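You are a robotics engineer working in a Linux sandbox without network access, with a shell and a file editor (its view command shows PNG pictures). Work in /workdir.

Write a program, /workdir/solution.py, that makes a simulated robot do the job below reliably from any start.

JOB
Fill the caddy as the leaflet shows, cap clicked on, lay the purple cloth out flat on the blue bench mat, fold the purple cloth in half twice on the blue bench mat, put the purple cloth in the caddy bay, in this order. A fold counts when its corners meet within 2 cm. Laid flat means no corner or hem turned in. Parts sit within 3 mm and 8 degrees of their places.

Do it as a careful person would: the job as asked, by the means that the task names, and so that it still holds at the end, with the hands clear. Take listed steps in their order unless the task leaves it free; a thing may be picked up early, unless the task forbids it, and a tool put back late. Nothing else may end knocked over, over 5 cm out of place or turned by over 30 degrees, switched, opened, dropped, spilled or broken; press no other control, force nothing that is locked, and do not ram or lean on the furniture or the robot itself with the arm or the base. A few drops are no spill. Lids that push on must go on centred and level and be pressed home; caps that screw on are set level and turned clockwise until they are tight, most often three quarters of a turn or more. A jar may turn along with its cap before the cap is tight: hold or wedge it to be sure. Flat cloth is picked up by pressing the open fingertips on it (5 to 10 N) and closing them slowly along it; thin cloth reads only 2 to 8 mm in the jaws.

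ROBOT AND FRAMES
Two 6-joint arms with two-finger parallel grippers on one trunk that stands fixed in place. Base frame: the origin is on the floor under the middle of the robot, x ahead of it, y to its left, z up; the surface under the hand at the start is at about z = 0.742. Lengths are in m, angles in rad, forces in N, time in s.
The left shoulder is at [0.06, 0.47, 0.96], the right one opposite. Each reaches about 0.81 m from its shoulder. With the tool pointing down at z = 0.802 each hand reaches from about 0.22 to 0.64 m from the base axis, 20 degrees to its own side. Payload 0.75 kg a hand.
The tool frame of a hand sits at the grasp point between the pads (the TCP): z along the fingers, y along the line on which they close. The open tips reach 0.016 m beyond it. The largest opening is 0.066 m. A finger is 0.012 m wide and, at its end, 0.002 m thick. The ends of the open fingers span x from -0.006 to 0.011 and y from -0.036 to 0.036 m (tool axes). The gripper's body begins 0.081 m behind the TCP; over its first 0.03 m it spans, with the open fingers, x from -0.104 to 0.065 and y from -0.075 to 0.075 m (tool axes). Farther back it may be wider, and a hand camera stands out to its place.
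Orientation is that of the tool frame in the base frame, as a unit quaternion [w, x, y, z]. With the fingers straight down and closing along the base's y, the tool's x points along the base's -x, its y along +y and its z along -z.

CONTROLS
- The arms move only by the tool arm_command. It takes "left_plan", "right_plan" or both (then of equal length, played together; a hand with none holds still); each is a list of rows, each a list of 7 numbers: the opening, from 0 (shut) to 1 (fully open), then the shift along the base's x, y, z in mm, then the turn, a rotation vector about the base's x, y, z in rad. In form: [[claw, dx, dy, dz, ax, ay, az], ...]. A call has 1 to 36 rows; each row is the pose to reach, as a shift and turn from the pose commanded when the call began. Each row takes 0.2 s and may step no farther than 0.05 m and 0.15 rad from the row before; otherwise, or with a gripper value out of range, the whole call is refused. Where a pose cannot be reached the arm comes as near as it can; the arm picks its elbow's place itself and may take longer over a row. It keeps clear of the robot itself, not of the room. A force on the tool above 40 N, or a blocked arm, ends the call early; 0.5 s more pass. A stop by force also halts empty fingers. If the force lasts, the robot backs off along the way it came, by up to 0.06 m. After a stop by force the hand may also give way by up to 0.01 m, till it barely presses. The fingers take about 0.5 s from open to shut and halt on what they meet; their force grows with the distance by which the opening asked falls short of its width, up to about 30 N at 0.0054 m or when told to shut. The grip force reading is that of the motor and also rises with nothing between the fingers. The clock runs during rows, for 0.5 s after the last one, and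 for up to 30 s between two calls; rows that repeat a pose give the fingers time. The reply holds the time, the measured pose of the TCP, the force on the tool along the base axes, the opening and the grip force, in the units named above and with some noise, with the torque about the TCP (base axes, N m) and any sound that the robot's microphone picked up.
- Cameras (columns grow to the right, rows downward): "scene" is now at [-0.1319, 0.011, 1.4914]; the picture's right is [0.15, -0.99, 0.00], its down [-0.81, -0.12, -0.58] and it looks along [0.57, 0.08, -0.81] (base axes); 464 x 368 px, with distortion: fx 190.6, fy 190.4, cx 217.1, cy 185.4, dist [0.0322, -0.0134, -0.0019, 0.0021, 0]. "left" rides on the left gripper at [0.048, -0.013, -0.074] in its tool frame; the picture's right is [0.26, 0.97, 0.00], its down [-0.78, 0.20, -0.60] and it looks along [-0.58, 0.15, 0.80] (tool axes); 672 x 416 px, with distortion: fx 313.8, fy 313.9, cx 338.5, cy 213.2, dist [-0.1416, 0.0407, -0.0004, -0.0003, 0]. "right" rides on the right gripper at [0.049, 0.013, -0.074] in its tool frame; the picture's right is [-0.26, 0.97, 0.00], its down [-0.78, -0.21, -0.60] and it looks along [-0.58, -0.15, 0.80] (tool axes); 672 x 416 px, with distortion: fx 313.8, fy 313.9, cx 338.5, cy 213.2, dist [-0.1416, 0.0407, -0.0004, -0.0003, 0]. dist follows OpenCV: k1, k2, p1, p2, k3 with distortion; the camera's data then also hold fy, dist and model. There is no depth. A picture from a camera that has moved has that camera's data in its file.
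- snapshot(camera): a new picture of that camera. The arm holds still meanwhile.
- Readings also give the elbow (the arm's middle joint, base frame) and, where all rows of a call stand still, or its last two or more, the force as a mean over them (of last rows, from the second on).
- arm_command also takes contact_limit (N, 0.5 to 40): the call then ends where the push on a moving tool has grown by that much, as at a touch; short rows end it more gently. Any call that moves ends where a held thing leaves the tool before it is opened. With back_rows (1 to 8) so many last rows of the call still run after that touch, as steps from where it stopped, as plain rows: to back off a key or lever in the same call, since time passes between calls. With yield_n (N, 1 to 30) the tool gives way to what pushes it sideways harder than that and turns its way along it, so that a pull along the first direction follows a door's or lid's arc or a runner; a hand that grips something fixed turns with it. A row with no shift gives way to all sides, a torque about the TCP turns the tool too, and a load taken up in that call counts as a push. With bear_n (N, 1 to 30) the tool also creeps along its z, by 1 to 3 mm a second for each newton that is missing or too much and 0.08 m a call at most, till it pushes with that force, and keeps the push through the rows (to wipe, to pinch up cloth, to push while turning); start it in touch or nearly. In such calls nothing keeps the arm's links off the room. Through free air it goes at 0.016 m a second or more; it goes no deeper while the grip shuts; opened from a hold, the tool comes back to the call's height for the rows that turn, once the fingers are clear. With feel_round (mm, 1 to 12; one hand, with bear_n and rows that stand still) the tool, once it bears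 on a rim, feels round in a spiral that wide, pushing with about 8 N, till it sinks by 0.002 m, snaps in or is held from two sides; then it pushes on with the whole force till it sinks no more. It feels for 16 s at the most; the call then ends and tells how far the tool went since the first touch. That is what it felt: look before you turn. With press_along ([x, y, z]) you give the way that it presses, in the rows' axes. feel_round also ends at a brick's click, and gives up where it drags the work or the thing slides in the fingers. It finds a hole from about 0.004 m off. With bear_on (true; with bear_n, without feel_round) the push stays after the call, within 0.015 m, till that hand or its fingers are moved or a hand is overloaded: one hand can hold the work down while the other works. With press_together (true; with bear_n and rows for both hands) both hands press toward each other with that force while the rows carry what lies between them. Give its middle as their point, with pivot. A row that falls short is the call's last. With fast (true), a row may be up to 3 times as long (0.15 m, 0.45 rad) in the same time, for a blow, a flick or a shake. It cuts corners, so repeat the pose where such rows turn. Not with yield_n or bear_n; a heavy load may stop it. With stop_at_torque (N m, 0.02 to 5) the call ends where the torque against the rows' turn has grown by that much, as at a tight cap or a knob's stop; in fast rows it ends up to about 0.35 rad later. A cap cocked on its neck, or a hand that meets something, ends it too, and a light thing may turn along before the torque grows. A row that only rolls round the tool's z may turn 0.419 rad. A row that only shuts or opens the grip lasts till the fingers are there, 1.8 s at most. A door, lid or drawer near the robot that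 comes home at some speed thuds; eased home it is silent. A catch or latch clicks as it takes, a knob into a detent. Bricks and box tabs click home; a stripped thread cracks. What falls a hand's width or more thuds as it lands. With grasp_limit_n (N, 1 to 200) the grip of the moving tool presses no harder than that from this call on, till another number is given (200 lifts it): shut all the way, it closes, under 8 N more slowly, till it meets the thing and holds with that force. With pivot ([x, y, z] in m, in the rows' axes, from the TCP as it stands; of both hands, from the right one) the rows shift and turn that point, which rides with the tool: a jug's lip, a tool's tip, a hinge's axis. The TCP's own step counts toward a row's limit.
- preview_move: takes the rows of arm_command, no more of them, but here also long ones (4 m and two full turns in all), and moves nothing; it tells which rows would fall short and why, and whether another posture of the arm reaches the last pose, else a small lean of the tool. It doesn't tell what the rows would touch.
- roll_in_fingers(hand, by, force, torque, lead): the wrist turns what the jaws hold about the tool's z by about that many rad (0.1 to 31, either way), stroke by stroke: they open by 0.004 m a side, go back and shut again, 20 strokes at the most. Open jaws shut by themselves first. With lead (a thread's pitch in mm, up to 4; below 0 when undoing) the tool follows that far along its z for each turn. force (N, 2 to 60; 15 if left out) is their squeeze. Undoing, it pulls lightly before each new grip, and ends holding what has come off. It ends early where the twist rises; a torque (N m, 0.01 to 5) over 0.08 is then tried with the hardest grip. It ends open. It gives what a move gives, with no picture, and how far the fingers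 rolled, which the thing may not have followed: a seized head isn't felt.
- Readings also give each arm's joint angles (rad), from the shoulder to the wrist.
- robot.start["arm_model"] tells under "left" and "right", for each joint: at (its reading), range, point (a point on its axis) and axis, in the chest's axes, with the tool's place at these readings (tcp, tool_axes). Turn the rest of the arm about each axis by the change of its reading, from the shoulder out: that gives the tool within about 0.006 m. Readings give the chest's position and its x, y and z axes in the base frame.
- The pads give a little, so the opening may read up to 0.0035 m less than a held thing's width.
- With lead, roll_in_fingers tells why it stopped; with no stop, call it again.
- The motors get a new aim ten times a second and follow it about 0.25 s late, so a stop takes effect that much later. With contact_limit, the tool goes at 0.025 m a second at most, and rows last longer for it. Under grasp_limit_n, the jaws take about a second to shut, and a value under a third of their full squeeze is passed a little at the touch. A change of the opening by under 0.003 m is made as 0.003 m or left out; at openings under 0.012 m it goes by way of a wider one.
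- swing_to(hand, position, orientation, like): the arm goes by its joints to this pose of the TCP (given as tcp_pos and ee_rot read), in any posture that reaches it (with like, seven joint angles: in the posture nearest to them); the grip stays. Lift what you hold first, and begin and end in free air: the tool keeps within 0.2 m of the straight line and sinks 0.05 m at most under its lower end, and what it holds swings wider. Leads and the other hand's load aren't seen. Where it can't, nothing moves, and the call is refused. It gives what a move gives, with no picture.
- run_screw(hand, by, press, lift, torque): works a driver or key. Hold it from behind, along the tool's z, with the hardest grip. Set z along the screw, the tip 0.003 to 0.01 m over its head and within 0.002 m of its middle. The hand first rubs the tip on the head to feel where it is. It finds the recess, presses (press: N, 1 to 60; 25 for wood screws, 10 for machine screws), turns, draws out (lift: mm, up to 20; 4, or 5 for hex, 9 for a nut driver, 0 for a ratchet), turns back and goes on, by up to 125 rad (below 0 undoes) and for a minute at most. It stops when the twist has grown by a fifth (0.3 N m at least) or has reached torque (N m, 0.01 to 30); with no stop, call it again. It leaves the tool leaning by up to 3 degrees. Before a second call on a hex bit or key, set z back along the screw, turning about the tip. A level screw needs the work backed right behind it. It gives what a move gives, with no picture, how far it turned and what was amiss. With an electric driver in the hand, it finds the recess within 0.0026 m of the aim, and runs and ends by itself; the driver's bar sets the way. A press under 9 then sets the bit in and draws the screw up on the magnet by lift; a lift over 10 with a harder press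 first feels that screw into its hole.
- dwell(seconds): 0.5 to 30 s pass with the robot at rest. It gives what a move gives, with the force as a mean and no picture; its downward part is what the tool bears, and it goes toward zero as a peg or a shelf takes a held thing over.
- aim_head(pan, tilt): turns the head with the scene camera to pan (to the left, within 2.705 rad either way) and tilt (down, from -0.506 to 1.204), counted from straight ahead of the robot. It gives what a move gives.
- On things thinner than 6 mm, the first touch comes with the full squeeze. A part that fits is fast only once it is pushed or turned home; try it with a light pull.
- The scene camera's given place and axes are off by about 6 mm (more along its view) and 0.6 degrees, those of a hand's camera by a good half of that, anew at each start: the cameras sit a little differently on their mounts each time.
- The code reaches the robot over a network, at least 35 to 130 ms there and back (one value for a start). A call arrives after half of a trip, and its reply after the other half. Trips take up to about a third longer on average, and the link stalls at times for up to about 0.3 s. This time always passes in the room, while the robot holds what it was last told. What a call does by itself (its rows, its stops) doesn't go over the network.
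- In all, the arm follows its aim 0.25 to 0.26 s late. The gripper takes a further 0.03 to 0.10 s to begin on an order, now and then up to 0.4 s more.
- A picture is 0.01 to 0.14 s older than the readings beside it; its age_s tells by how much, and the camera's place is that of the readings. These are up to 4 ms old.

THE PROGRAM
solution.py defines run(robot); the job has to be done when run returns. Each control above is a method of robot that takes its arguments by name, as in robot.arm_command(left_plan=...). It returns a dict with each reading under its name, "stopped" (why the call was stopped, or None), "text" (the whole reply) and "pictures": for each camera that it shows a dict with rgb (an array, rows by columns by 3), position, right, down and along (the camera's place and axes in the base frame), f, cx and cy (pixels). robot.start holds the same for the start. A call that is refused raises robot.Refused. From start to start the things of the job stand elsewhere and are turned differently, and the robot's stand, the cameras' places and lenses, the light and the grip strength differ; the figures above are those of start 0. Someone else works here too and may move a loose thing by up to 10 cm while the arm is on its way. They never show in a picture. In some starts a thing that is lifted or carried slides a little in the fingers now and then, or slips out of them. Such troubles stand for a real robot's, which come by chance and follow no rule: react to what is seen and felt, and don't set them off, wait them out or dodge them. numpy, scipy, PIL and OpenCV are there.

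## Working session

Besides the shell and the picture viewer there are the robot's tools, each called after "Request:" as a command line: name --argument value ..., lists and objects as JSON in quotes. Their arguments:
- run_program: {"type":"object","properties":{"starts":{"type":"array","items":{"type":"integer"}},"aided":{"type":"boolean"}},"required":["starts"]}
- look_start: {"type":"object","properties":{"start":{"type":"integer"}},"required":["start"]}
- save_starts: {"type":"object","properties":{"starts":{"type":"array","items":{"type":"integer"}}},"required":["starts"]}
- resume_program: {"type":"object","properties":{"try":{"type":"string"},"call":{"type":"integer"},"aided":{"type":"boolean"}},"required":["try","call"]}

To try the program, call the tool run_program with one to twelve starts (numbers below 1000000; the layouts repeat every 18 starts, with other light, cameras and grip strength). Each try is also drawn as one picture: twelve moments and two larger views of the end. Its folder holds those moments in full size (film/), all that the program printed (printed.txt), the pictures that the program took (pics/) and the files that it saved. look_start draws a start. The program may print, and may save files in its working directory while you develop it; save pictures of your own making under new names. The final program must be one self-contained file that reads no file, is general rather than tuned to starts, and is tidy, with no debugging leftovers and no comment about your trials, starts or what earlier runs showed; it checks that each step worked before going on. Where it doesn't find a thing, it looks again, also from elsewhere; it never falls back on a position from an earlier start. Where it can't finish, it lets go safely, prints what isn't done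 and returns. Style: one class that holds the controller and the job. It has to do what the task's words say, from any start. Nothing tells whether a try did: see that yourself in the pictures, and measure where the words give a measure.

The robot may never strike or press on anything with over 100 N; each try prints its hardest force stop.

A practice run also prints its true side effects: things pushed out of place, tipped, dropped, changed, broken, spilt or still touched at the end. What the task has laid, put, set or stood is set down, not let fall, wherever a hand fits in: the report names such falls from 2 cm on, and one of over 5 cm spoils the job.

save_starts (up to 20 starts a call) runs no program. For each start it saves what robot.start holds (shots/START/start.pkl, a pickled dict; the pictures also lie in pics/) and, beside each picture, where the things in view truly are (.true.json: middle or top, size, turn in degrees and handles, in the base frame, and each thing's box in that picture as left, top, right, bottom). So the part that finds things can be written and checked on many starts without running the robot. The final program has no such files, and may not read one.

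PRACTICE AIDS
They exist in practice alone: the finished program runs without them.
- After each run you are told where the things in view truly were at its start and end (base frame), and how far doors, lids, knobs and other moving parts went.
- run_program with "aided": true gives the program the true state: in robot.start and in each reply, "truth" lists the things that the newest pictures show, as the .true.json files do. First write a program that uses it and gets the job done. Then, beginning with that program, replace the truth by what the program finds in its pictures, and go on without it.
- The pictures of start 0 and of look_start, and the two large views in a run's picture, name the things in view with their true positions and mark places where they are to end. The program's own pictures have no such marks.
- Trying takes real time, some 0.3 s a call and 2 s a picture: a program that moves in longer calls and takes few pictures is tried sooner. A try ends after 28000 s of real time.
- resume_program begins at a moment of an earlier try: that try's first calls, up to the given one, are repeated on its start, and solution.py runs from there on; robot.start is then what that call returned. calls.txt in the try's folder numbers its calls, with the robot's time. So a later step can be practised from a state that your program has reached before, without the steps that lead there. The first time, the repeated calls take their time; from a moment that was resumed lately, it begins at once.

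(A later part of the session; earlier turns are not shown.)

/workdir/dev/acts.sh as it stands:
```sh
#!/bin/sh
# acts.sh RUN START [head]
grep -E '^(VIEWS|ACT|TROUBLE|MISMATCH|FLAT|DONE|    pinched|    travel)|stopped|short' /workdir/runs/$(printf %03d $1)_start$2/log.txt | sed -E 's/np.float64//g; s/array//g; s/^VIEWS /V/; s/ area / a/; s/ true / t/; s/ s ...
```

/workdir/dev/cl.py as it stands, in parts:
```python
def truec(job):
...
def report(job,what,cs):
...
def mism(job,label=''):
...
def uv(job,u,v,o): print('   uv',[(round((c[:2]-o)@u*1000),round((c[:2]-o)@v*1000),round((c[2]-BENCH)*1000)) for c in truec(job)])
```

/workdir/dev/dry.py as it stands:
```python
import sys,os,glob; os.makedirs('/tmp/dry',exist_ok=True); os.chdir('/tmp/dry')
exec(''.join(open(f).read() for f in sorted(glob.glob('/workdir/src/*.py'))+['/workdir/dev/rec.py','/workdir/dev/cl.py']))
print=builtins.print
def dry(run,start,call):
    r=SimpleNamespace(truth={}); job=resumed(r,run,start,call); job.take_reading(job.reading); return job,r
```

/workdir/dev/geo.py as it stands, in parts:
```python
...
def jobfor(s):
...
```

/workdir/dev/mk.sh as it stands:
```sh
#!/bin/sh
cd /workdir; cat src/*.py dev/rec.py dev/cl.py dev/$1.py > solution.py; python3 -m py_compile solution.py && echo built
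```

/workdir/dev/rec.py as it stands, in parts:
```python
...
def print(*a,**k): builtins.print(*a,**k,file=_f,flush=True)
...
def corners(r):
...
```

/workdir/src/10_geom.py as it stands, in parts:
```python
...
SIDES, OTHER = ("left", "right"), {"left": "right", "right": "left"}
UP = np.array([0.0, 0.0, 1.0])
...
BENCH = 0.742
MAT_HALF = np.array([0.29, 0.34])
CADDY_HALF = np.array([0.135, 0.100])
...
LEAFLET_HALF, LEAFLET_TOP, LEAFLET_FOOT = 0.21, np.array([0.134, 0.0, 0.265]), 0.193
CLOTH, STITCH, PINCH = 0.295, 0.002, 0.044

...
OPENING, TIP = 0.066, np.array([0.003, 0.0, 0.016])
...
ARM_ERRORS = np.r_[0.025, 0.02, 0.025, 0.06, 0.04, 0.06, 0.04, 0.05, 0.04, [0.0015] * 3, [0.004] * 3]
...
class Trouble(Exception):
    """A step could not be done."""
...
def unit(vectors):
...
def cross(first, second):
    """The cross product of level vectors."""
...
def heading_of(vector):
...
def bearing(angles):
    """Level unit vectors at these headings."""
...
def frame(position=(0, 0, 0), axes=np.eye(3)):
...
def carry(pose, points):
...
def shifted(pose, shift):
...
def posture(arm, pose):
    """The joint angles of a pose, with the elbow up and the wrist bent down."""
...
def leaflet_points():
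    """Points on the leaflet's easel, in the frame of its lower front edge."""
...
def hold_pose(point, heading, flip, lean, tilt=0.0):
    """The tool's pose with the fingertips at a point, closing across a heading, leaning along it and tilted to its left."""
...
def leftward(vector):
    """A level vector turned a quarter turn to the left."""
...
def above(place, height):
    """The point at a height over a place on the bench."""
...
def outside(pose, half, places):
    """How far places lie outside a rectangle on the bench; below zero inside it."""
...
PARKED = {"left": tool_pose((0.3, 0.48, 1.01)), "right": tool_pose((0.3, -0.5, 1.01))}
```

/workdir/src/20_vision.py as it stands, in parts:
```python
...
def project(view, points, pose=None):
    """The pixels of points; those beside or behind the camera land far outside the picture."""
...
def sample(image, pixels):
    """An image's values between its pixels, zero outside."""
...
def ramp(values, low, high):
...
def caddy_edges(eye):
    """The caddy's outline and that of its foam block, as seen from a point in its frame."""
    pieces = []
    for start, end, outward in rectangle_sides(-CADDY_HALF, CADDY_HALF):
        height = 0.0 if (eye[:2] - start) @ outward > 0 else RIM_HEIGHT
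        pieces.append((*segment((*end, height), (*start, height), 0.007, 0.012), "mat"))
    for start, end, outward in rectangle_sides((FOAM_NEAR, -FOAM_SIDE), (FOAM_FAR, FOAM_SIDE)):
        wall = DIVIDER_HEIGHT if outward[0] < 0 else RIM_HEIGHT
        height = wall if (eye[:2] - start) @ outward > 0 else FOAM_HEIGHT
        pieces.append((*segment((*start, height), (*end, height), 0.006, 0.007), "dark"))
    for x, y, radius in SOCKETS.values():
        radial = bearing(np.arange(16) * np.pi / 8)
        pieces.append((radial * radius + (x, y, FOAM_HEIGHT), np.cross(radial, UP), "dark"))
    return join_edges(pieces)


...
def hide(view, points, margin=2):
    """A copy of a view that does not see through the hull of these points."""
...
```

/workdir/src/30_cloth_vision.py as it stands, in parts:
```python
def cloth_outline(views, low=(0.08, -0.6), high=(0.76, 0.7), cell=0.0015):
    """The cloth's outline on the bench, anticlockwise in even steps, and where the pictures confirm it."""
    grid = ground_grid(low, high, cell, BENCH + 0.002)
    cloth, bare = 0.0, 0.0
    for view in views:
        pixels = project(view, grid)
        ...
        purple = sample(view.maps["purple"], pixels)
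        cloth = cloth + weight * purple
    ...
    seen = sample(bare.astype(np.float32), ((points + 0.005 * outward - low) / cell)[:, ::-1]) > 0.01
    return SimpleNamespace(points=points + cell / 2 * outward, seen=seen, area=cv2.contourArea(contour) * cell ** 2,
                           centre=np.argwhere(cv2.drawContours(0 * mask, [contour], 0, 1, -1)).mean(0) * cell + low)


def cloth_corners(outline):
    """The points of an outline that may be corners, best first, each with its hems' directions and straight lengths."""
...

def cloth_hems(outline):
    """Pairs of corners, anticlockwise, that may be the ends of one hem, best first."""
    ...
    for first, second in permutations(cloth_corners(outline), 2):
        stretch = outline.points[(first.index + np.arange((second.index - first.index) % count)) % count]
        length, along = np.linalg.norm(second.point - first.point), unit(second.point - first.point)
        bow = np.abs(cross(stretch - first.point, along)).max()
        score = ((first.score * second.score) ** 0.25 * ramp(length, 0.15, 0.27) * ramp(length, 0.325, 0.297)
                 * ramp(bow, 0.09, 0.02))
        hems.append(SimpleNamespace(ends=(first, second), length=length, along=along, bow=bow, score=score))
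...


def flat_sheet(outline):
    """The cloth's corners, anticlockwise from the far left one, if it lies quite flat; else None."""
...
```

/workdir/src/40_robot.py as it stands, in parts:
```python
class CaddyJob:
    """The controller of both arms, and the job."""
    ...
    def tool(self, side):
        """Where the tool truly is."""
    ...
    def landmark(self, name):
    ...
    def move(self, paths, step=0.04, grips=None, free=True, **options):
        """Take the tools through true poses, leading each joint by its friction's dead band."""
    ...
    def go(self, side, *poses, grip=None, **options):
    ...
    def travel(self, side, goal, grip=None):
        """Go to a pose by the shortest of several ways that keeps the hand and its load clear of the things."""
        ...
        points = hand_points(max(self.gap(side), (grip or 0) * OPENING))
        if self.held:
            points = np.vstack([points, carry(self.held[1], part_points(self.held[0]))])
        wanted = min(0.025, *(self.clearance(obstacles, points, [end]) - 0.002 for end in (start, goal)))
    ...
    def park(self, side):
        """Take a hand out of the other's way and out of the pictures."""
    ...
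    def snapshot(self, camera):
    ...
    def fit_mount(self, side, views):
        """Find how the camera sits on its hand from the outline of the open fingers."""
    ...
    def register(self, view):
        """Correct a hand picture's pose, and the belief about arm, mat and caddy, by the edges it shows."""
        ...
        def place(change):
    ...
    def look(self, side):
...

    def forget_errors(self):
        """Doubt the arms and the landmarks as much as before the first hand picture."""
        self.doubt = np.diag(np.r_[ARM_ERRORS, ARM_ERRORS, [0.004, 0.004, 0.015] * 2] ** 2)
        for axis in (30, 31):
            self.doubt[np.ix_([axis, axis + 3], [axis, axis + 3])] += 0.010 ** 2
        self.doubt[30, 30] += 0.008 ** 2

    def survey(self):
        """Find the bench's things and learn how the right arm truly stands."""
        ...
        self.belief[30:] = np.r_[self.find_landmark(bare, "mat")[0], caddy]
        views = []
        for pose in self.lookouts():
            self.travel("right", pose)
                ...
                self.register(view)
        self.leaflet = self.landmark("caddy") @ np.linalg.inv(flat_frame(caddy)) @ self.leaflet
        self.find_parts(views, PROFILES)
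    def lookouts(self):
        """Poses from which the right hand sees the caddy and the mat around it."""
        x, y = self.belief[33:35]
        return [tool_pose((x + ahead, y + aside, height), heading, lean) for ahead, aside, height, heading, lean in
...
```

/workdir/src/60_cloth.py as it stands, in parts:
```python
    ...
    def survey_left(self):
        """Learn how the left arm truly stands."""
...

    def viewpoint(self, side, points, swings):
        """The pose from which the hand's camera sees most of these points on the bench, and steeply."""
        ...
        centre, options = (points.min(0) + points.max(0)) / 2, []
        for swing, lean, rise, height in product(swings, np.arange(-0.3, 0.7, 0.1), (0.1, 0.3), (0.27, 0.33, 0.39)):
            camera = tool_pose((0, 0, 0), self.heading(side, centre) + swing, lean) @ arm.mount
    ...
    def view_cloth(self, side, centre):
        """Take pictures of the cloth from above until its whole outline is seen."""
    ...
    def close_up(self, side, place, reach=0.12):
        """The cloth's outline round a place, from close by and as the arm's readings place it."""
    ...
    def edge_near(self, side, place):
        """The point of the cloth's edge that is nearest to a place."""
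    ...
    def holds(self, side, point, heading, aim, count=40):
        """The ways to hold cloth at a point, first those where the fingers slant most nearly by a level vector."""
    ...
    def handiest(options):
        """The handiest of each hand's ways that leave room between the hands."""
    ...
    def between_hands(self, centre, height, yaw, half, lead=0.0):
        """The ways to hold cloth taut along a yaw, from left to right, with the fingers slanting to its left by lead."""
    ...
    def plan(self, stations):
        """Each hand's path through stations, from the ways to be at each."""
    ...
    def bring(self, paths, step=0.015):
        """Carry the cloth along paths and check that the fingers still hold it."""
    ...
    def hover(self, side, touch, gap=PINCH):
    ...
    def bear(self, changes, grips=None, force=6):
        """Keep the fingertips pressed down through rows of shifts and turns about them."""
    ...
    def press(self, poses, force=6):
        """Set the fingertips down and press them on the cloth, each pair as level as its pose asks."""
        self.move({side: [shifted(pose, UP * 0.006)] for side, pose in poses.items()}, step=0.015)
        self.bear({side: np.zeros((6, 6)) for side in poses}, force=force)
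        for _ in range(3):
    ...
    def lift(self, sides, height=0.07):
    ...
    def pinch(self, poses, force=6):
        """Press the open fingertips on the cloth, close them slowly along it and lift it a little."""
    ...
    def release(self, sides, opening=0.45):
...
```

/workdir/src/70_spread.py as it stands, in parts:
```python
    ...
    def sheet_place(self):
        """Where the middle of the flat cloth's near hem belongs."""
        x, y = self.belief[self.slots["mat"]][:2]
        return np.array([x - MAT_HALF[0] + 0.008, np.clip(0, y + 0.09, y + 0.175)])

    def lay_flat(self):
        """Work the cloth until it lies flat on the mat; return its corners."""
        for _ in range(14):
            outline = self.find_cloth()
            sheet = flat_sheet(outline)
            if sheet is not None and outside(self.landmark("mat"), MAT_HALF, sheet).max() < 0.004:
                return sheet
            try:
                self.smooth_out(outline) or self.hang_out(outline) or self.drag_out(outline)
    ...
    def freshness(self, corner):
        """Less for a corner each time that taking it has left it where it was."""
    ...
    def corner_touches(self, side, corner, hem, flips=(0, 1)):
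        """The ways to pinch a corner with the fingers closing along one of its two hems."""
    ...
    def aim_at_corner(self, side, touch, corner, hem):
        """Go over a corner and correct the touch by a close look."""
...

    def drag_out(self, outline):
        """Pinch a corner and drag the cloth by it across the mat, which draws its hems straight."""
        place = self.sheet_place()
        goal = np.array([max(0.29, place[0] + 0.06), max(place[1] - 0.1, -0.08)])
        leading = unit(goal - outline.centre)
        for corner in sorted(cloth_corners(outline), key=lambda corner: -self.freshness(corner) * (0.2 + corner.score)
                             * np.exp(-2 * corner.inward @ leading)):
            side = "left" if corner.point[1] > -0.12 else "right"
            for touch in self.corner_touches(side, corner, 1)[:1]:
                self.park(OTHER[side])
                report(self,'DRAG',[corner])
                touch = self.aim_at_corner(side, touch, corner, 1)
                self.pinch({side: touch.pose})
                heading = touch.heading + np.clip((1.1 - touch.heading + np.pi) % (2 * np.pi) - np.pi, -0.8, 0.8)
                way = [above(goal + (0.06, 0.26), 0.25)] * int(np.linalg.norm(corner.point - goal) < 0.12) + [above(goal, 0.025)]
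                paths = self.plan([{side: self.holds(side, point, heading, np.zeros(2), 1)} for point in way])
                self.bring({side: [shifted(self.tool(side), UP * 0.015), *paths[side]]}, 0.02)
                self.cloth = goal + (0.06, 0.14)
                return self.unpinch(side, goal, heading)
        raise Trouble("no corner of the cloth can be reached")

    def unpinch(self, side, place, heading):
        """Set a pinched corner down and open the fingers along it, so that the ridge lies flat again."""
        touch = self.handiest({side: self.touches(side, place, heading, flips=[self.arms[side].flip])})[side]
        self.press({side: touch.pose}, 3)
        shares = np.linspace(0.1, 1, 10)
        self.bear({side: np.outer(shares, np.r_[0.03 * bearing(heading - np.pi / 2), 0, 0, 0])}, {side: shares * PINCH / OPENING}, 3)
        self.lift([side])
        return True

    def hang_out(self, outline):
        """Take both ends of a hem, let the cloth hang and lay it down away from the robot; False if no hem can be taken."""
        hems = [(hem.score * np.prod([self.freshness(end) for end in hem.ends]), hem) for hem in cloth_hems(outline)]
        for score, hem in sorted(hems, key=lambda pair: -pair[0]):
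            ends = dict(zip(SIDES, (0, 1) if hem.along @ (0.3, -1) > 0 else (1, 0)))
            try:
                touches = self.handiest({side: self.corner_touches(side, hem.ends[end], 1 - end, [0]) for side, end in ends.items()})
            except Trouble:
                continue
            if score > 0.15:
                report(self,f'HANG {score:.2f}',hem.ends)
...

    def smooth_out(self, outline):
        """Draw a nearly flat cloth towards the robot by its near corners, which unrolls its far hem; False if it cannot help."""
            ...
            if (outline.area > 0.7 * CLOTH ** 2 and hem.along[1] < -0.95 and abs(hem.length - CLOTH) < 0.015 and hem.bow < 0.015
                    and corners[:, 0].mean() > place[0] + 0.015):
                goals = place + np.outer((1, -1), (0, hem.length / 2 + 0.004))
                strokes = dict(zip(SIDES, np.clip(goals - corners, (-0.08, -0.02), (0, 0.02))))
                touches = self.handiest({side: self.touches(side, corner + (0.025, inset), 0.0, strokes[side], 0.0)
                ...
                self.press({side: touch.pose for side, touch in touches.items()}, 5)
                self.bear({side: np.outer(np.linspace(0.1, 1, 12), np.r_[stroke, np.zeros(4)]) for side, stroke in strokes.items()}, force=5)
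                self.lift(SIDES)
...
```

```bash
cd /workdir; python3 - <<'E'
p='src/30_cloth_vision.py'; s=open(p).read()
s=s.replace('''    return SimpleNamespace(points=points + cell / 2 * outward, seen=seen, area=cv2.contourArea(contour) * cell ** 2,
''','''    return SimpleNamespace(points=points + cell / 2 * outward, seen=seen, shadow=shadow_beside(views, points, outward),
                           area=cv2.contourArea(contour) * cell ** 2,
''')
s=s.replace('''def cloth_corners(''','''def shadow_beside(views, points, outward):
    """How much darker the bench is just outside an outline: little by a thin hem, more by a thick fold."""
    probes = points[:, None] + outward[:, None] * np.array([0.005, 0.008, 0.021, 0.026])[:, None]
    pixels = [project(view, np.dstack([probes, np.full(probes.shape[:2], BENCH)])) for view in views]
    shown = np.array([sample(view.clear, at).min(1) > 0.99 for view, at in zip(views, pixels)])
    drops = np.array([np.log(sample(view.rgb, at).sum(-1) + 20) @ (-0.5, -0.5, 0.5, 0.5) for view, at in zip(views, pixels)])
    return np.sum(np.clip(drops, -0.1, 0.4) * shown, 0) / np.maximum(shown.sum(0), 1)


def cloth_corners(''')
s=s.replace('''        stretch = outline.points[(first.index + np.arange((second.index - first.index) % count)) % count]
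''','''        stretch = (first.index + np.arange((second.index - first.index) % count)) % count
''')
s=s.replace("cross(stretch - first.point, along)","cross(outline.points[stretch] - first.point, along)")
s=s.replace('''ramp(length, 0.325, 0.297)
                 * ramp(bow, 0.09, 0.02))''','''ramp(length, 0.33, 0.3)
                 * ramp(bow, 0.11, 0.03) * np.exp(-10 * max(outline.shadow[stretch].mean(), 0)))''')
s=s[:s.index('def flat_sheet')]+'''def quadrangle(outline):
    """The corners of the four straight sides that fit an outline best, anticlockwise from the far left one."""
    yaw = np.radians((cv2.minAreaRect(outline.points.astype(np.float32))[2] + 45) % 90 - 45)
    tips = np.argmax(outline.points @ bearing(yaw + np.pi / 4 + np.arange(4) * np.pi / 2)[:, :2].T, 0)
    lines = []
    for start, end in zip(tips, np.roll(tips, -1)):
        side = np.roll(outline.points, -start, 0)[:(end - start) % len(outline.points) + 1]
        lines.append(cv2.fitLine(side.astype(np.float32), cv2.DIST_L1, 0, 1e-5, 1e-4).reshape(2, 2).astype(float))
    return np.array([anchor + along * cross(last_anchor - anchor, last) / (cross(along, last) + 1e-9)
                     for (along, anchor), (last, last_anchor) in zip(lines, np.roll(lines, 1, 0))])


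def lies_flat(outline, corners):
    """Whether an outline is the cloth's full square, with no corner or hem turned in."""
    sides = np.linalg.norm(corners - np.roll(corners, 1, 0), axis=1)
    blunt = cKDTree(outline.points).query(corners)[0]
    print('FLAT?',(sides*1000).round(),(blunt*1000).round(1))
    return outline.area > 0.96 * CLOTH ** 2 and outline.seen.mean() > 0.9 and sides.min() > CLOTH - 0.009 and blunt.max() < 0.0065

'''
open(p,'w').write(s)

p='src/40_robot.py'; s=open(p).read()
a=s.index('    def forget_errors'); b=s.index('    def survey(self)')
s=s[:a]+'''    def calibrate(self, side, poses):
        """Take pictures from these poses and learn how the arm truly stands, in the order that explains them best."""
        views = []
        for pose in poses:
            self.travel(side, pose, grip=1.0)
            views.append(self.snapshot(side))
        self.fit_mount(side, views)
        belief, doubt = self.belief, self.doubt

        def learn(first, start):
            self.belief, self.doubt = start, doubt
            return sum(self.register(view).heed.sum() for view in views[first:] + views[:first]), first, self.belief
        tries = [learn(first, belief) for first in range(len(views))]
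        print('CAL',side,[round(t[0]) for t in tries],round(learn(*max(tries, key=lambda attempt: attempt[:2])[1:])[0]))
        return views

'''+s[b:]
a=s.index('        views = []\n        for pose in self.lookouts():'); b=s.index('        self.leaflet = self.landmark("caddy") @')
s=s[:a]+'''        self.doubt = np.diag(np.r_[ARM_ERRORS, ARM_ERRORS, [0.004, 0.004, 0.015] * 2] ** 2)
        for axis in (30, 31):
            self.doubt[np.ix_([axis, axis + 3], [axis, axis + 3])] += 0.010 ** 2
        self.doubt[30, 30] += 0.008 ** 2
        views = self.calibrate("right", self.lookouts())
'''+s[b:]
s=s.replace('''        if self.held:
            view.clear = hide(view, carry(self.tool(side)''','''        view.clear = hide(view, carry(self.leaflet, leaflet_points()[::7]), 6).clear
        if self.held:
            view.clear = hide(view, carry(self.tool(side)''')
open(p,'w').write(s)

p='src/60_cloth.py'; s=open(p).read()
a=s.index('        x, y = self.belief[33:35]'); b=s.index('    def viewpoint')
s=s[:a]+'''        mat, ring = self.landmark("mat"), 0.1 * bearing(np.arange(12) * np.pi / 6)
        sights = [(carry(mat, ring + (-0.22, 0.3, 0)), (-0.6, -0.3)), (carry(mat, ring + (-0.02, 0.3, 0)), (0.3, 0.6)),
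                  (carry(mat, ring + (-0.15, -0.05, 0)), (0.2, 0.5)), (carry(self.landmark("caddy"), ring), (-0.4, 0, 0.4))]
        self.park("right")
        self.calibrate("left", [self.viewpoint("left", points[:, :2], swings) for points, swings in sights])

'''+s[b:]
s=s.replace("np.arange(-0.3, 0.7, 0.1), (0.1, 0.3)","np.arange(-0.3, 0.85, 0.1), (0.1, 0.3)")
s=s.replace('''        self.move({side: [shifted(pose, UP * 0.006)] for side, pose in poses.items()}, step=0.015)
''','''        self.move({side: [shifted(pose, UP * 0.008)] for side, pose in poses.items()}, step=0.015)
        if max(np.linalg.norm((self.tool(side) - pose)[:3, 3]) for side, pose in poses.items()) > 0.025:
            raise Trouble("the fingers did not get down to the cloth")
''')
open(p,'w').write(s)

p='src/70_spread.py'; s=open(p).read()
s=s.replace("x - MAT_HALF[0] + 0.008","x - MAT_HALF[0] + 0.004").replace("range(14)","range(16)")
s=s.replace('''            sheet = flat_sheet(outline)
            if sheet is not None and outside(self.landmark("mat"), MAT_HALF, sheet).max() < 0.004:
                return sheet
''','''            corners = quadrangle(outline)
            if outline.area>0.9*CLOTH**2 and lies_flat(outline, corners) and outside(self.landmark("mat"), MAT_HALF, corners).max() < 0.006:
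                return corners
''')
a=s.index('    def drag_out'); b=s.index('    def smooth_out')
s=s[:a]+'''    def drag_out(self, outline):
        """Pinch a corner and drag the cloth by it to where both hands reach, which draws its hems straight."""
        side, sign, hem = ("left", 1, 1) if outline.centre[1] > -0.1 else ("right", -1, 0)
        goal = np.array([0.29, -0.06 * sign])

        def promise(corner):
            leading = unit(corner.point - outline.centre) @ unit(goal - outline.centre)
            shadow = np.roll(outline.shadow, 12 - corner.index)[:25].mean()
            return self.freshness(corner) * (0.1 + corner.score) * np.exp(2 * leading - 3 * shadow)
        for corner in sorted(cloth_corners(outline), key=promise, reverse=True):
            for touch in self.corner_touches(side, corner, hem)[:1]:
                self.park(OTHER[side])
                report(self,'DRAG',[corner])
                self.pinch({side: self.aim_at_corner(side, touch, corner, hem).pose})
                heading = touch.heading + np.clip((1.1 * sign - touch.heading + np.pi) % (2 * np.pi) - np.pi, -1, 1)
                end = self.handiest({side: self.touches(side, goal, heading, flips=[touch.flip])})[side].pose
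                detour = [shifted(end, (0.06, 0.26 * sign, 0.25))] * int(np.linalg.norm(corner.point - goal) < 0.12)
                self.bring({side: [shifted(self.tool(side), UP * 0.015), *detour, shifted(end, UP * 0.025)]}, 0.02)
                self.cloth = goal + (0.06, 0.14 * sign)
                self.unpinch(side, end, 0.03 * bearing(heading - sign * np.pi / 2))
                return True
        raise Trouble("no corner of the cloth can be reached")

    def unpinch(self, side, pose, shift):
        """Set pinched cloth down and open the fingers along it as they shift, so that the ridge lies flat again."""
        shares = np.linspace(0.1, 1, 10)
        self.press({side: pose}, 3)
        self.bear({side: np.outer(shares, np.r_[shift, 0, 0, 0])}, {side: shares * PINCH / OPENING}, 3)
        self.lift([side])

    def hang_out(self, outline):
        """Take both ends of a hem, let the cloth hang and lay it down away from the robot; False if no hem can be taken."""
        hems = [(hem.score * np.prod([self.freshness(end) for end in hem.ends]), hem) for hem in cloth_hems(outline)]
        for score, hem in sorted(hems, key=lambda pair: -pair[0]):
            ends = dict(zip(SIDES, (0, 1) if hem.along @ (0.3, -1) > 0 else (1, 0)))
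            try:
                touches = self.handiest({side: self.corner_touches(side, hem.ends[end], 1 - end, [0]) for side, end in ends.items()})
            except Trouble:
                continue
            if score > 0.1:
                report(self,f'HANG {score:.2f}',hem.ends)
                touches = {side: self.aim_at_corner(side, touches[side], hem.ends[ends[side]], 1 - ends[side]) for side in SIDES[::-1]}
                paths = self.laying_paths(*(carry(touches[side].pose, TIP)[:2] for side in SIDES))
                self.pinch({side: touch.pose for side, touch in touches.items()})
                self.bring(paths, 0.02)
                self.cloth = self.sheet_place() + (0.2, 0)
                self.release(SIDES)
                self.lift(SIDES)
                return True
        return False

    def laying_paths(self, left, right):
        """Paths that lift a hem from two places and lay the cloth out as far ahead as there is room for."""
        yaw, ahead = (heading_of(right - left) + 1.5 * np.pi) % (2 * np.pi) - 1.5 * np.pi, np.array([1.0, 0.0])
        centre, start, half = (left + right) / 2, np.linalg.norm(right - left) / 2, CLOTH / 2 - 0.011
        for spare in np.arange(0.08, 0, -0.01):
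            near = self.sheet_place() + spare * ahead
            end = self.between_hands(near + 0.255 * ahead, 0.028, -np.pi / 2, half, 0.55)
            if all(ways and ways[0].cost < 0.7 for ways in end.values()):
                break
        lifting = [self.between_hands(centre + share * (near + 0.11 * ahead - centre), 0.08 + 0.11 * share,
                                      yaw - share * (yaw + np.pi / 2), start + share * (0.125 - start)) for share in (0.2, 0.6, 1)]
        laying = [self.between_hands(near + along * ahead, height, -np.pi / 2, half, lead)
                  for along, height, lead in ((0, 0.268, 0), (-0.01, 0.243, 0), (0.215, 0.065, 0.55))]
        print('ACT spare',round(spare,2))
        return self.plan([*lifting, *laying, end])

'''+s[b:]
s=s.replace("(-0.08, -0.02), (0, 0.02)","(-0.1, -0.02), (0, 0.02)").replace("np.linspace(0.1, 1, 12), np.r_[stroke","np.linspace(0, 1, 16)[1:], np.r_[stroke")
s=s.replace("corners[:, 0].mean() > place[0] + 0.015","corners[:, 0].mean() > place[0] + 0.012")
open(p,'w').write(s)
E
cat > /tmp/t.py <<'E'
exec(open('/workdir/dev/geo.py').read())
for s in range(18):
    job=jobfor(s); job.arms['right'].angles=posture(job.arms['right'],PARKED['right']); job.reading=dict(job.reading); job.reading['right_elbow']=[0.1,-0.5,1.25]
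    job.park=lambda s:None; job.calibrate=lambda s,P: print([p[:3,3].round(2).tolist() for p in P],end=' ')
    print(s,end=' ')
    try:
        if s in (5,13,11): job.survey_left()
        job.laying_paths(np.array([0.45,0.12]),np.array([0.33,-0.07]))
    except Trouble as t: print(t)
E
python3 /tmp/t.py 2>&1 | tr '\n' '|'
```

```text
0 ACT spare 0.08|1 ACT spare 0.08|2 ACT spare 0.08|3 ACT spare 0.08|4 ACT spare 0.08|5 [[0.31, 0.07, 1.05], [0.44, 0.07, 1.0], [0.19, -0.09, 1.01], [0.36, 0.01, 1.08]] ACT spare 0.08|6 ACT spare 0.08|7 ACT spare 0.08|8 ACT spare 0.08|9 ACT spare 0.08|10 ACT spare 0.08|11 [[0.32, 0.18, 1.05], [0.44, 0.2, 1.06], [0.26, -0.04, 1.0], [0.28, -0.05, 1.08]] ACT spare 0.08|12 ACT spare 0.08|13 [[0.22, 0.07, 0.99], [0.34, 0.05, 1.06], [0.17, -0.12, 1.02], [0.2, -0.11, 1.09]] ACT spare 0.08|14 ACT spare 0.05|15 ACT spare 0.08|16 ACT spare 0.08|17 ACT spare 0.08|
```

```bash
cd /workdir; cat > src/80_fold.py <<'E'

    # ------------------------------------------------------------ folding

    def folding_place(self):
        """Where the cloth folded once suits both hands best: the near end of its open hem, and that hem's direction."""
        angle, x, y = (grid.ravel() for grid in np.meshgrid(
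            np.arange(0.1, 1.3, 0.05), np.arange(0.2, 0.4, 0.005), np.arange(-0.2, 0.2, 0.005)))
        along, across = np.c_[np.sin(angle), np.cos(angle)], np.c_[np.cos(angle), -np.sin(angle)]
        leaflet = self.leaflet @ frame((LEAFLET_FOOT / 2, 0, 0)), (LEAFLET_FOOT / 2, LEAFLET_HALF)

        def spot(far, wide):
            return np.c_[x, y] + (far * along + wide * across) * CLOTH / 2

        def reach(side, far, wide):
            return np.linalg.norm(spot(far, wide) - self.arms[side].points[0][:2], axis=1)
        margins = [x - 0.218, 0.585 - reach("left", 0.1, 0.1), 0.69 - reach("left", 1.9, 0.95),
                   0.725 - reach("right", 1.85, 0.95), 0.67 - reach("right", 1.5, 0.85),
                   outside(*leaflet, spot(2, 1)) - 0.005, outside(*leaflet, spot(2.4, 0.5)),
                   np.linalg.norm(spot(0, 1.5) - self.parts["bottle"][:2, 3], axis=1) - 0.09]
        for far in (0, 1, 2):
            margins += [0.012 - outside(self.landmark("mat"), MAT_HALF, spot(far, wide)) for wide in (0, 1)]
            margins += [outside(self.landmark("caddy"), CADDY_HALF, spot(far / 2, 1)) - 0.025]
        best = np.argmin(np.exp(-np.array(margins) / 0.008).sum(0) + 0.5 * (angle - 0.9) ** 2)
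        print('ACT place',angle[best].round(2),spot(0,0)[best].round(3),(np.array(margins)[:,best]*1000).round().astype(int).clip(None,30).tolist())
        return spot(0, 0)[best], along[best]

    def fold_once(self, corners, near, along):
        """Lift the sheet by the middles of its side hems and lay it down doubled; the right hand keeps its hold."""
        middles = dict(zip(SIDES, (corners[[0, 3]] + corners[[1, 2]]) / 2))
        inward = {side: unit(middles[OTHER[side]] - middles[side]) for side in SIDES}
        touches = self.handiest({side: self.touches(side, middles[side] + 0.014 * inward[side], heading_of(inward[side]), flips=[0])
                                 for side in SIDES})
        for side in SIDES:
            self.hover(side, touches[side])
            shift = (self.edge_near(side, middles[side]) - middles[side]) @ inward[side] * inward[side]
            touches[side].pose = shifted(touches[side].pose, (*shift, 0))
        half = np.linalg.norm(carry(touches["left"].pose, TIP) - carry(touches["right"].pose, TIP)) / 2
        across, centre, yaw, end_yaw = -leftward(along), corners.mean(0), heading_of(inward["left"]), heading_of(-along)
        end = near + CLOTH / 2 * along + (CLOTH / 2 - 0.012) * across
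        stations = [self.between_hands(centre + share * (end - 0.16 * across - centre), 0.16, yaw + share * (end_yaw - yaw), half)
                    for share in np.linspace(0, 1, 4)]
        stations += [self.between_hands(end - back * across, height, end_yaw, half, lead)
                     for back, height, lead in ((0.14, 0.125, 0), (0.04, 0.04, -0.3), (0, 0.018, -0.3))]
        paths = self.plan(stations)
        self.pinch({side: touch.pose for side, touch in touches.items()})
        self.bring(paths)
        self.cloth = near + CLOTH / 2 * (along + across / 2)
        self.release(["left"])
        self.lift(["left"])

    def open_corner(self, outline, place, along, across):
        """The outermost corner of the layers near a place, whose hems run from it in these two directions."""
        points = outline.points[outline.seen & (np.linalg.norm(outline.points - place, axis=1) < 0.045)]
        if len(points) < 12:
            raise Trouble("a corner of the folded cloth is not in its place")
        return sum(direction * np.percentile(points @ direction, 8) for direction in (along, across))

    def scoop(self, side, touch, edge, inward, force=7):
        """Pin all layers with one fingertip and sweep their edge up against it with the other, from the bare mat."""
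        inward = np.r_[inward, 0]
        tilt = 0.06 * np.sign(cross(bearing(touch.heading), inward))
        self.press({side: hold_pose(above(edge, 0.003) + inward * (self.gap(side) / 2 - 0.007), touch.heading, touch.flip,
                                    touch.lean, tilt)}, force)

        def pin():
            return self.tips(side) @ inward + self.gap(side) / 2
        anchor, lead = pin(), 0.010
        for _ in range(12):
            gap = self.gap(side)
            gaps = gap - np.array([0, 0.5, 1, 1]) * (0.007 if gap > 0.019 else gap)
            done = self.bear({side: np.outer(lead + (gap - gaps) / 2, np.r_[inward, 0, 0, 0])}, {side: gaps / OPENING}, force)
            slip = anchor - pin()
            lead = slip * (1.2 if slip > 0 else 0.7) + 0.010 * (not done)
            if done and gaps[-1] == 0:
                break
        self.go(side, shifted(self.tool(side), UP * 0.025 + inward * 0.008), step=0.015)
        print('    pinched scoop',self.gap(side))
        if self.gap(side) < 0.001:
            raise Trouble("the scoop took no cloth")

    def fold_again(self, near, along):
        """Carry the near end of the doubled cloth over to its far end: its crease in the right hand, its corners in the left."""
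        across, inset, crease = -leftward(along), 0.016, self.tips("right")
        hem = near + np.outer(np.linspace(-0.1, 1.1, 13), along * CLOTH)
        self.travel("left", self.viewpoint("left", hem, np.arange(-1.2, 1.3, 0.4)), grip=1.0)
        outline = cloth_outline([self.look("left")])
        if outline is None:
            raise Trouble("the folded cloth is not to be seen")
        near, far = self.open_corner(outline, near, along, across), self.open_corner(outline, near + CLOTH * along, -along, across)
        length, along = np.linalg.norm(far - near), unit(far - near)
        across, heading = -leftward(along), heading_of(along)
        mism(self,f'half {length:.3f} {(crease[:2]-near)@across:.3f}')
        ways = self.handiest({
            "left": self.touches("left", near + inset * across + (SCOOP / 2 - 0.007) * along, heading - np.pi / 2, SCOOP / 2 * along, SCOOP),
            "right": self.holds("right", crease, heading, 0.2 * along - 0.5 * across, 80)})
        self.bring({"right": [ways["right"].pose]})
        self.hover("left", ways["left"], SCOOP)
        near = self.open_corner(self.close_up("left", near), near, along, across)
        self.scoop("left", ways["left"], near + inset * across, along)
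        start = self.tips("left")[:2]

        def over(*steps):
            ends = far + inset * across - 0.028 * along, crease[:2] + along * ((far - crease[:2]) @ along - 0.025)
            return self.plan([{
                "left": self.holds("left", above(start + share * (ends[0] - start), height), heading - np.pi / 2,
                                   0.2 * across - 0.64 * max(2 * share - 1, -0.2) * along),
                "right": self.holds("right", above(crease[:2] + share * (ends[1] - crease[:2]), height + 0.006),
                                    heading - np.pi * min(share + 0.04, 1), -0.45 * across)} for share, height in steps])
        self.bring(over((0.12, 0.05), (0.3, 0.085), (0.5, 0.10)))
        try:
            far = self.open_corner(self.close_up("left", far), far, -along, across)
        except Trouble:
            print('ACT far corner unseen')
        self.bring(over((0.7, 0.08), (0.9, 0.04), (1, 0.018)))
        self.cloth = far + CLOTH / 4 * (across - along)
        self.release(SIDES, 0.4)
        self.move({side: [shifted(self.tool(side), UP * 0.02 - 0.05 * self.tool(side)[:3, 2])] for side in SIDES}, step=0.015)
        return far, along
E
sed -i 's/^CLOTH, STITCH, PINCH = 0.295, 0.002, 0.044/CLOTH, STITCH, PINCH, SCOOP = 0.295, 0.002, 0.044, 0.050/' src/10_geom.py
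cat > dev/e40.py <<'E'
def folds(job,r,S):
    near,along=job.folding_place(); job.fold_once(S,near,along); far,along=job.fold_again(near,along)
    o=job.view_cloth('right',job.cloth); mism(job,'packet'); uv(job,along,-leftward(along),far)
def main(r):
    job=CaddyJob(r); r.job=job
    job.survey(); job.survey_left()
    S=job.lay_flat(); print('DONE flat',((S-truec(job)[np.argmin(np.linalg.norm(S[:,None]-truec(job)[:,:2],axis=2),1),:2])*1000).round().astype(int).tolist())
    folds(job,r,S)
E
sed -i 's/\^(VIEWS|/^(CAL|   uv|VIEWS|/' dev/acts.sh; dev/mk.sh e40; cat > /tmp/t.py <<'E'
exec(open('/workdir/dev/geo.py').read())
for s in range(18):
    job=jobfor(s); print(s,end=' '); job.folding_place()
E
python3 /tmp/t.py 2>&1 | sed 's/ACT place//; s/, 30/./g; s/, /,/g'
```

```text
built
0  0.95 [ 0.26 -0.02] [30.,16,19,12...,7.,20......]
1  1.0 [ 0.235 -0.005] [17...,27,23.,26.........]
2  1.0 [ 0.235 -0.005] [17...,27,25.,26.........]
3  0.9 [ 0.24 -0.05] [22,25,23...........,19..]
4  0.8 [ 0.225 -0.03 ] [7..,25,19,13,26,13......,26..]
5  0.95 [ 0.25  -0.065] [30,7,-7.....,-3.....,-5..]
6  0.95 [ 0.225 -0.075] [7,6,4..,24........,5..]
7  1.0 [ 0.235 -0.005] [17...,27.,29,26.........]
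8  0.95 [ 0.235 -0.04 ] [17.,21...........,20..]
9  1.05 [0.24  0.005] [22.,25.,25............]
10  0.85 [ 0.265 -0.05 ] [30,17,18,20,15...,12........]
11  0.95 [ 0.26 -0.02] [30.,16,19,12...,7.,20......]
12  1.15 [0.235 0.035] [17.,27.,26............]
13  0.95 [ 0.22  -0.075] [2,8,7..,17,26.......,5..]
14  0.3 [ 0.225 -0.09 ] [7,5.,16,14,18........,10..]
15  0.9 [ 0.23  -0.015] [12..,27,21,14.,20.........]
16  0.95 [ 0.26 -0.02] [30.,16,19,13...,7.,20......]
17  0.9 [ 0.24 -0.05] [22,25,23...........,19..]
```

Request:
run_program --starts '[19,20,23,29,35]' --aided true

```text
start 19: the program ran to its end; ended at 269 s after 107 calls; force stops 0; side effects: none; picture: runs/065_start19/film.png
truly, at the start (base frame, m): screen cleaner bottle middle [0.648, -0.327, 0.791], turned -80.0 degrees; swab tube middle [0.531, -0.343, 0.784], turned -100.0 degrees; dust brush middle [0.499, -0.453, 0.793], turned -108.0 degrees; spray cap middle [0.611, -0.434, 0.756], turned 99.0 degrees; purple cloth middle [0.441, 0.315, 0.755], its own corners [[0.45, 0.382, 0.748], [0.411, 0.316, 0.741], [0.44, 0.197, 0.741], [0.53, 0.372, 0.741]], 24% lying open; blue bench mat top [0.455, -0.15, 0.742], turned -90.0 degrees; caddy bay top [0.301, -0.335, 0.746], turned -90.0 degrees; cleaning caddy middle [0.335, -0.335, 0.757], turned -90.0 degrees; leaflet middle [0.69, -0.021, 0.875], turned -98.0 degrees
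truly, at the end (base frame, m): screen cleaner bottle middle [0.648, -0.327, 0.791], turned -80.0 degrees; swab tube middle [0.531, -0.343, 0.784], turned -100.0 degrees; dust brush middle [0.499, -0.453, 0.793], turned -108.0 degrees; spray cap middle [0.611, -0.434, 0.756], turned 99.0 degrees; purple cloth middle [0.458, 0.05, 0.747], its own corners [[0.47, 0.15, 0.744], [0.46, 0.141, 0.761], [0.452, 0.138, 0.763], [0.472, 0.142, 0.743]], 26% lying open; blue bench mat top [0.455, -0.15, 0.742], turned -90.0 degrees; caddy bay top [0.301, -0.335, 0.746], turned -90.0 degrees; red scrap tray middle [0.38, 0.57, 0.754], turned -90.0 degrees; cleaning caddy middle [0.335, -0.335, 0.757], turned -90.0 degrees; leaflet middle [0.69, -0.021, 0.875], turned -98.0 degrees; grey bumper middle [0.314, 0.795, 0.771], turned -90.0 degrees; phone bezel middle [0.38, 0.795, 0.77], turned -90.0 degrees; cracked display middle [0.38, 0.795, 0.768], turned -90.0 degrees; rugged phone body middle [0.38, 0.795, 0.763], turned -90.0 degrees; orange bumper middle [0.446, 0.795, 0.771], turned -90.0 degrees

start 20: the program ran to its end; ended at 498 s after 169 calls; force stops 0; side effects: none; picture: runs/065_start20/film.png
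truly, at the start (base frame, m): screen cleaner bottle middle [0.666, -0.368, 0.791], turned 75.0 degrees; swab tube middle [0.611, -0.436, 0.784], turned -158.0 degrees; dust brush middle [0.513, -0.465, 0.793], turned -114.0 degrees; spray cap middle [0.558, -0.4, 0.756], turned -14.0 degrees; purple cloth middle [0.383, 0.35, 0.755], its own corners [[0.433, 0.406, 0.746], [0.349, 0.379, 0.741], [0.28, 0.267, 0.741], [0.486, 0.322, 0.741]], 26% lying open; blue bench mat top [0.455, -0.15, 0.742], turned -90.0 degrees; caddy bay top [0.301, -0.335, 0.746], turned -90.0 degrees; cleaning caddy middle [0.335, -0.335, 0.757], turned -90.0 degrees; leaflet middle [0.657, -0.084, 0.875], turned -105.0 degrees; slim battery middle [0.53, -0.665, 0.756], turned -90.0 degrees
truly, at the end (base frame, m): screen cleaner bottle middle [0.666, -0.368, 0.791], turned 75.0 degrees; swab tube middle [0.611, -0.436, 0.784], turned -158.0 degrees; dust brush middle [0.513, -0.465, 0.793], turned -114.0 degrees; spray cap middle [0.558, -0.4, 0.756], turned -14.0 degrees; purple cloth middle [0.323, -0.001, 0.743], its own corners [[0.419, 0.147, 0.751], [0.422, -0.14, 0.747], [0.179, -0.15, 0.745], [0.179, 0.147, 0.744]], 92% lying open; blue bench mat top [0.455, -0.15, 0.742], turned -90.0 degrees; caddy bay top [0.301, -0.335, 0.746], turned -90.0 degrees; cleaning caddy middle [0.335, -0.335, 0.757], turned -90.0 degrees; back cover middle [0.385, -0.755, 0.748], turned -95.0 degrees; slim battery middle [0.53, -0.665, 0.756], turned -90.0 degrees; main board middle [0.53, -0.755, 0.756], turned -90.0 degrees; board rest middle [0.53, -0.755, 0.747], turned -90.0 degrees; leaflet middle [0.657, -0.084, 0.875], turned -105.0 degrees
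<run_path>.Trouble: the left arm was stopped on its way

start 23: the program ran to its end; ended at 611 s after 243 calls; force stops 0; side effects: none; picture: runs/065_start23/film.png
truly, at the start (base frame, m): screen cleaner bottle middle [0.647, -0.424, 0.791], turned -117.0 degrees; swab tube middle [0.618, -0.549, 0.784], turned -84.0 degrees; dust brush middle [0.651, -0.476, 0.793], turned -113.0 degrees; spray cap middle [0.559, -0.263, 0.756], turned 166.0 degrees; purple cloth middle [0.451, 0.186, 0.754], its own corners [[0.46, 0.247, 0.744], [0.408, 0.181, 0.741], [0.442, 0.055, 0.743], [0.541, 0.257, 0.741]], 29% lying open; blue bench mat top [0.555, -0.25, 0.742], turned -90.0 degrees; caddy bay top [0.401, -0.435, 0.746], turned -90.0 degrees; cleaning caddy middle [0.435, -0.435, 0.757], turned -90.0 degrees
truly, at the end (base frame, m): screen cleaner bottle middle [0.647, -0.424, 0.791], turned -117.0 degrees; swab tube middle [0.618, -0.549, 0.784], turned -84.0 degrees; dust brush middle [0.651, -0.476, 0.793], turned -113.0 degrees; spray cap middle [0.559, -0.263, 0.756], turned 166.0 degrees; purple cloth middle [0.529, -0.08, 0.744], its own corners [[0.574, 0.066, 0.747], [0.6, -0.227, 0.746], [0.399, -0.23, 0.745], [0.395, 0.066, 0.743]], 75% lying open; blue bench mat top [0.555, -0.25, 0.742], turned -90.0 degrees; caddy bay top [0.401, -0.435, 0.746], turned -90.0 degrees; leaflet middle [0.792, -0.29, 0.875], turned -91.0 degrees; cleaning caddy middle [0.435, -0.435, 0.757], turned -90.0 degrees; red scrap tray middle [0.48, 0.47, 0.754], turned -90.0 degrees
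<run_path>.Trouble: the cloth does not lie flat on the mat

start 29: the program ran to its end; ended at 216 s after 86 calls; force stops 0; side effects: cc cloth is still touched; picture: runs/065_start29/film.png
truly, at the start (base frame, m): screen cleaner bottle middle [0.661, -0.244, 0.791], turned 107.0 degrees; swab tube middle [0.62, -0.195, 0.784], turned 104.0 degrees; dust brush middle [0.663, -0.35, 0.793], turned -111.0 degrees; spray cap middle [0.616, -0.41, 0.756], turned -122.0 degrees; purple cloth middle [0.493, 0.431, 0.755], its own corners [[0.548, 0.485, 0.748], [0.464, 0.466, 0.741], [0.383, 0.352, 0.741], [0.604, 0.406, 0.741]], 30% lying open; blue bench mat top [0.555, -0.1, 0.742], turned -90.0 degrees; caddy bay top [0.401, -0.285, 0.746], turned -90.0 degrees; cleaning caddy middle [0.435, -0.285, 0.757], turned -90.0 degrees
truly, at the end (base frame, m): screen cleaner bottle middle [0.661, -0.244, 0.791], turned 107.0 degrees; swab tube middle [0.62, -0.195, 0.784], turned 104.0 degrees; dust brush middle [0.663, -0.35, 0.793], turned -111.0 degrees; purple cloth middle [0.43, -0.002, 0.746], its own corners [[0.519, 0.138, 0.745], [0.274, -0.022, 0.746], [0.268, -0.027, 0.743], [0.518, 0.134, 0.743]], 51% lying open; blue bench mat top [0.555, -0.1, 0.742], turned -90.0 degrees; caddy bay top [0.401, -0.285, 0.746], turned -90.0 degrees; cleaning caddy middle [0.435, -0.285, 0.757], turned -90.0 degrees
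<run_path>.Trouble: a corner of the folded cloth is not in its place

start 35: the program ran to its end; ended at 642 s after 248 calls; force stops 0; side effects: none; picture: runs/065_start35/film.png
truly, at the start (base frame, m): screen cleaner bottle middle [0.605, -0.136, 0.791], turned 180.0 degrees; swab tube middle [0.602, -0.365, 0.784], turned 58.0 degrees; dust brush middle [0.673, -0.45, 0.793], turned -91.0 degrees; spray cap middle [0.606, -0.421, 0.756], turned 139.0 degrees; purple cloth middle [0.393, 0.303, 0.76], its own corners [[0.432, 0.366, 0.745], [0.355, 0.314, 0.741], [0.329, 0.195, 0.746], [0.509, 0.316, 0.741]], 27% lying open; blue bench mat top [0.505, -0.2, 0.742], turned -90.0 degrees; caddy bay top [0.351, -0.385, 0.746], turned -90.0 degrees; cleaning caddy middle [0.385, -0.385, 0.757], turned -90.0 degrees
truly, at the end (base frame, m): screen cleaner bottle middle [0.604, -0.135, 0.791], turned 178.0 degrees; swab tube middle [0.602, -0.365, 0.784], turned 58.0 degrees; dust brush middle [0.673, -0.45, 0.793], turned -91.0 degrees; spray cap middle [0.606, -0.421, 0.756], turned 139.0 degrees; purple cloth middle [0.472, -0.027, 0.746], its own corners [[0.329, 0.121, 0.743], [0.362, -0.159, 0.748], [0.601, -0.163, 0.761], [0.6, 0.113, 0.743]], 88% lying open; blue bench mat top [0.505, -0.2, 0.742], turned -90.0 degrees; caddy bay top [0.351, -0.385, 0.746], turned -90.0 degrees; leaflet middle [0.742, -0.181, 0.875], turned -90.0 degrees; cleaning caddy middle [0.385, -0.385, 0.757], turned -90.0 degrees; red scrap tray middle [0.43, 0.52, 0.754], turned -90.0 degrees
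<run_path>.Trouble: the cloth does not lie flat on the mat
```

```bash
cd /workdir; sed -i "s/| cut -c1/| sed -E \"s#SMOOTH .*#SMOOTH#; s#stopped in row . .(left|right) hand.: the held.*#HL#; s#\\\\. # #g\" | cut -c1/" dev/acts.sh; for s in 19 20 23 29 35; do echo == $s; dev/acts.sh 65 $s 36 100; done
```

```text
== 19
CAL right [693, 693, 695, 694, 696] 694|CAL left [468, 465, 468, 472] 473
V25,27 a0.23 t0.24|DRAG [(2, 0)]|p [0.0024]
V40,42 a0.36 t0.37|HANG 0.40 [(2, 3), (3, 5)]|spare 0.08|p [0.0031, 0.0026]
V57,59 a0.87 t0.83|SMOOTH
V68,70 a1.0 t1.0|FLAT? [297 298 298 294.] [2  1.7 2.5 5 ]|DONE flat [[2, 4], [0, 1], [3, -4], [6, -2]]|place 0.9 [ 0.24  -0.035] [22, 30, 30, 30, 29, 30, 30, 30, 30, 30, 30, 30, 30, 30, 30, 30, 30]|p [0.0022, 0.0022]|MISMATCH half 0.303 0.131 [8, 10, 291, 294, 297, 301] z [1, 6, 1, 1]|p scoop 0.0043
V105,107 a0.26 t0.26|MISMATCH packet [8, 9, 22, 22, 29, 29] z [2, 19, 21, 1]|   uv [(-2, 3, 2), (-16, 4, 19), (-24, 1, 21), (-6, 11, 1)]|
== 20
CAL right [761, 768, 759, 758, 755] 784|CAL left [454, 462, 438, 449] 470
V25,27 a0.25 t0.26|DRAG [(2, 2)]|p [0.0023]
V40,42 a0.35 t0.36|HANG 0.54 [(2, 4), (3, 2)]|spare 0.08|p [0.0034, 0.0027]
V58,60 a0.82 t0.79|HANG 0.84 [(0, 4), (1, 4)]|spare 0.08|p [0.0023, 0.0023]
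V75,77 a0.88 t0.87|SMOOTH
V86,88 a0.9 t0.87|SMOOTH
V97,99 a0.9 t0.86|HANG 0.38 [(1, 37), (0, 27)]|spare 0.08|p [0.0068, 0.0015]
V114,116 a0.92 t0.91|FLAT? [298 270 301 270.] [2.9 3.8 2.7 1.7]|SMOOTH
V125,127 a0.94 t0.92|FLAT? [302 271 300 278.] [3.5 2.2 6.3 2.8]|HANG 0.31 [(1, 29), (0, 28)]|spare 0.08|p [0.0046, 0.0029]
V143,145 a0.85 t0.85|SMOOTH
V155,157 a0.92 t0.91|FLAT? [298 268 302 269.] [2  3.2 3.1 1.7]|SMOOTH|#169 left hand out of reach, approached as far as the arm can: row 6 (row 6: joint 5 at its end (1 i|    raise Trouble(f"the {side} arm was stopped on its way")|
== 23
CAL right [720, 717, 717, 716, 717] 729|CAL left [487, 488, 496, 491] 510
V25,27 a0.27 t0.29|DRAG [(2, 9)]|p [0.0024]
V41,43 a0.45 t0.47|HANG 0.64 [(2, 4), (3, 4)]|spare 0.08|p [0.0032, 0.0024]
V58,60 a0.87 t0.87|HANG 0.73 [(0, 4), (1, 7)]|spare 0.08|p [0.0032, 0.0028]
V76,78 a0.85 t0.85|SMOOTH
V87,89 a0.86 t0.86|SMOOTH
V98,100 a0.86 t0.87|SMOOTH
V109,111 a0.87 t0.87|HANG 0.72 [(1, 44), (0, 35)]|spare 0.08|#119 HL|p [0.0088, 0.0028]
V128,130 a0.86 t0.85|SMOOTH
V139,141 a0.86 t0.85|SMOOTH
V150,152 a0.84 t0.84|SMOOTH
V161,163 a0.85 t0.85|DRAG [(3, 2)]|p [0.002]
V176,178 a0.66 t0.65|HANG 0.60 [(1, 33), (0, 40)]|spare 0.08|
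== 29
CAL right [829, 834, 830, 830, 836] 831|CAL left [543, 552, 554, 550] 566
V25,27 a0.29 t0.3|DRAG [(2, 11)]|p [0.0023]
V40,42 a0.43 t0.44|HANG 0.30 [(2, 22), (3, 8)]|spare 0.08|p [0.0027, 0.0023]
V58,60 a0.88 t0.85 seen 0.99|SMOOTH
V69,71 a1.0 t1.0|FLAT? [301 296 293 296.] [4.1 1.3 3.1 5.1]|DONE flat [[-6, 7], [-4, 0], [-3, -3], [-1, 0]]|place 0.95 [ 0.26 -0.02] [30, 30, 16, 19, 12, 30, 30, 30, 11, 30, 19, 30, 30, 30, 30, 30, 30]|p [0.0021, 0.0021]|
== 35
CAL right [813, 828, 828, 824, 821] 831|CAL left [474, 492, 498, 499] 511
V25,27 a0.25 t0.27|DRAG [(2, 1)]|p [0.0025]
V40,42 a0.41 t0.42|HANG 0.57 [(2, 11), (3, 2)]|    travel 1 0.014 0.025|spare 0.08|#50 HL|p [0.0022, 0.0022]
V59,61 a0.82 t0.8|HANG 0.90 [(0, 3), (1, 2)]|spare 0.08|p [0.0025, 0.0025]
V76,78 a0.87 t0.85|SMOOTH
V87,89 a0.87 t0.85|SMOOTH
V98,100 a0.87 t0.85|SMOOTH
V109,111 a0.86 t0.85|HANG 0.38 [(1, 43), (0, 38)]|spare 0.08|p [0.0031, 0.005]
V127,129 a0.79 t0.77|SMOOTH
V138,140 a0.86 t0.85|SMOOTH
V149,151 a0.86 t0.87|SMOOTH
V160,162 a0.86 t0.86|SMOOTH
V171,173 a0.85 t0.85|DRAG [(3, 3)]|p [0.0028]|
```

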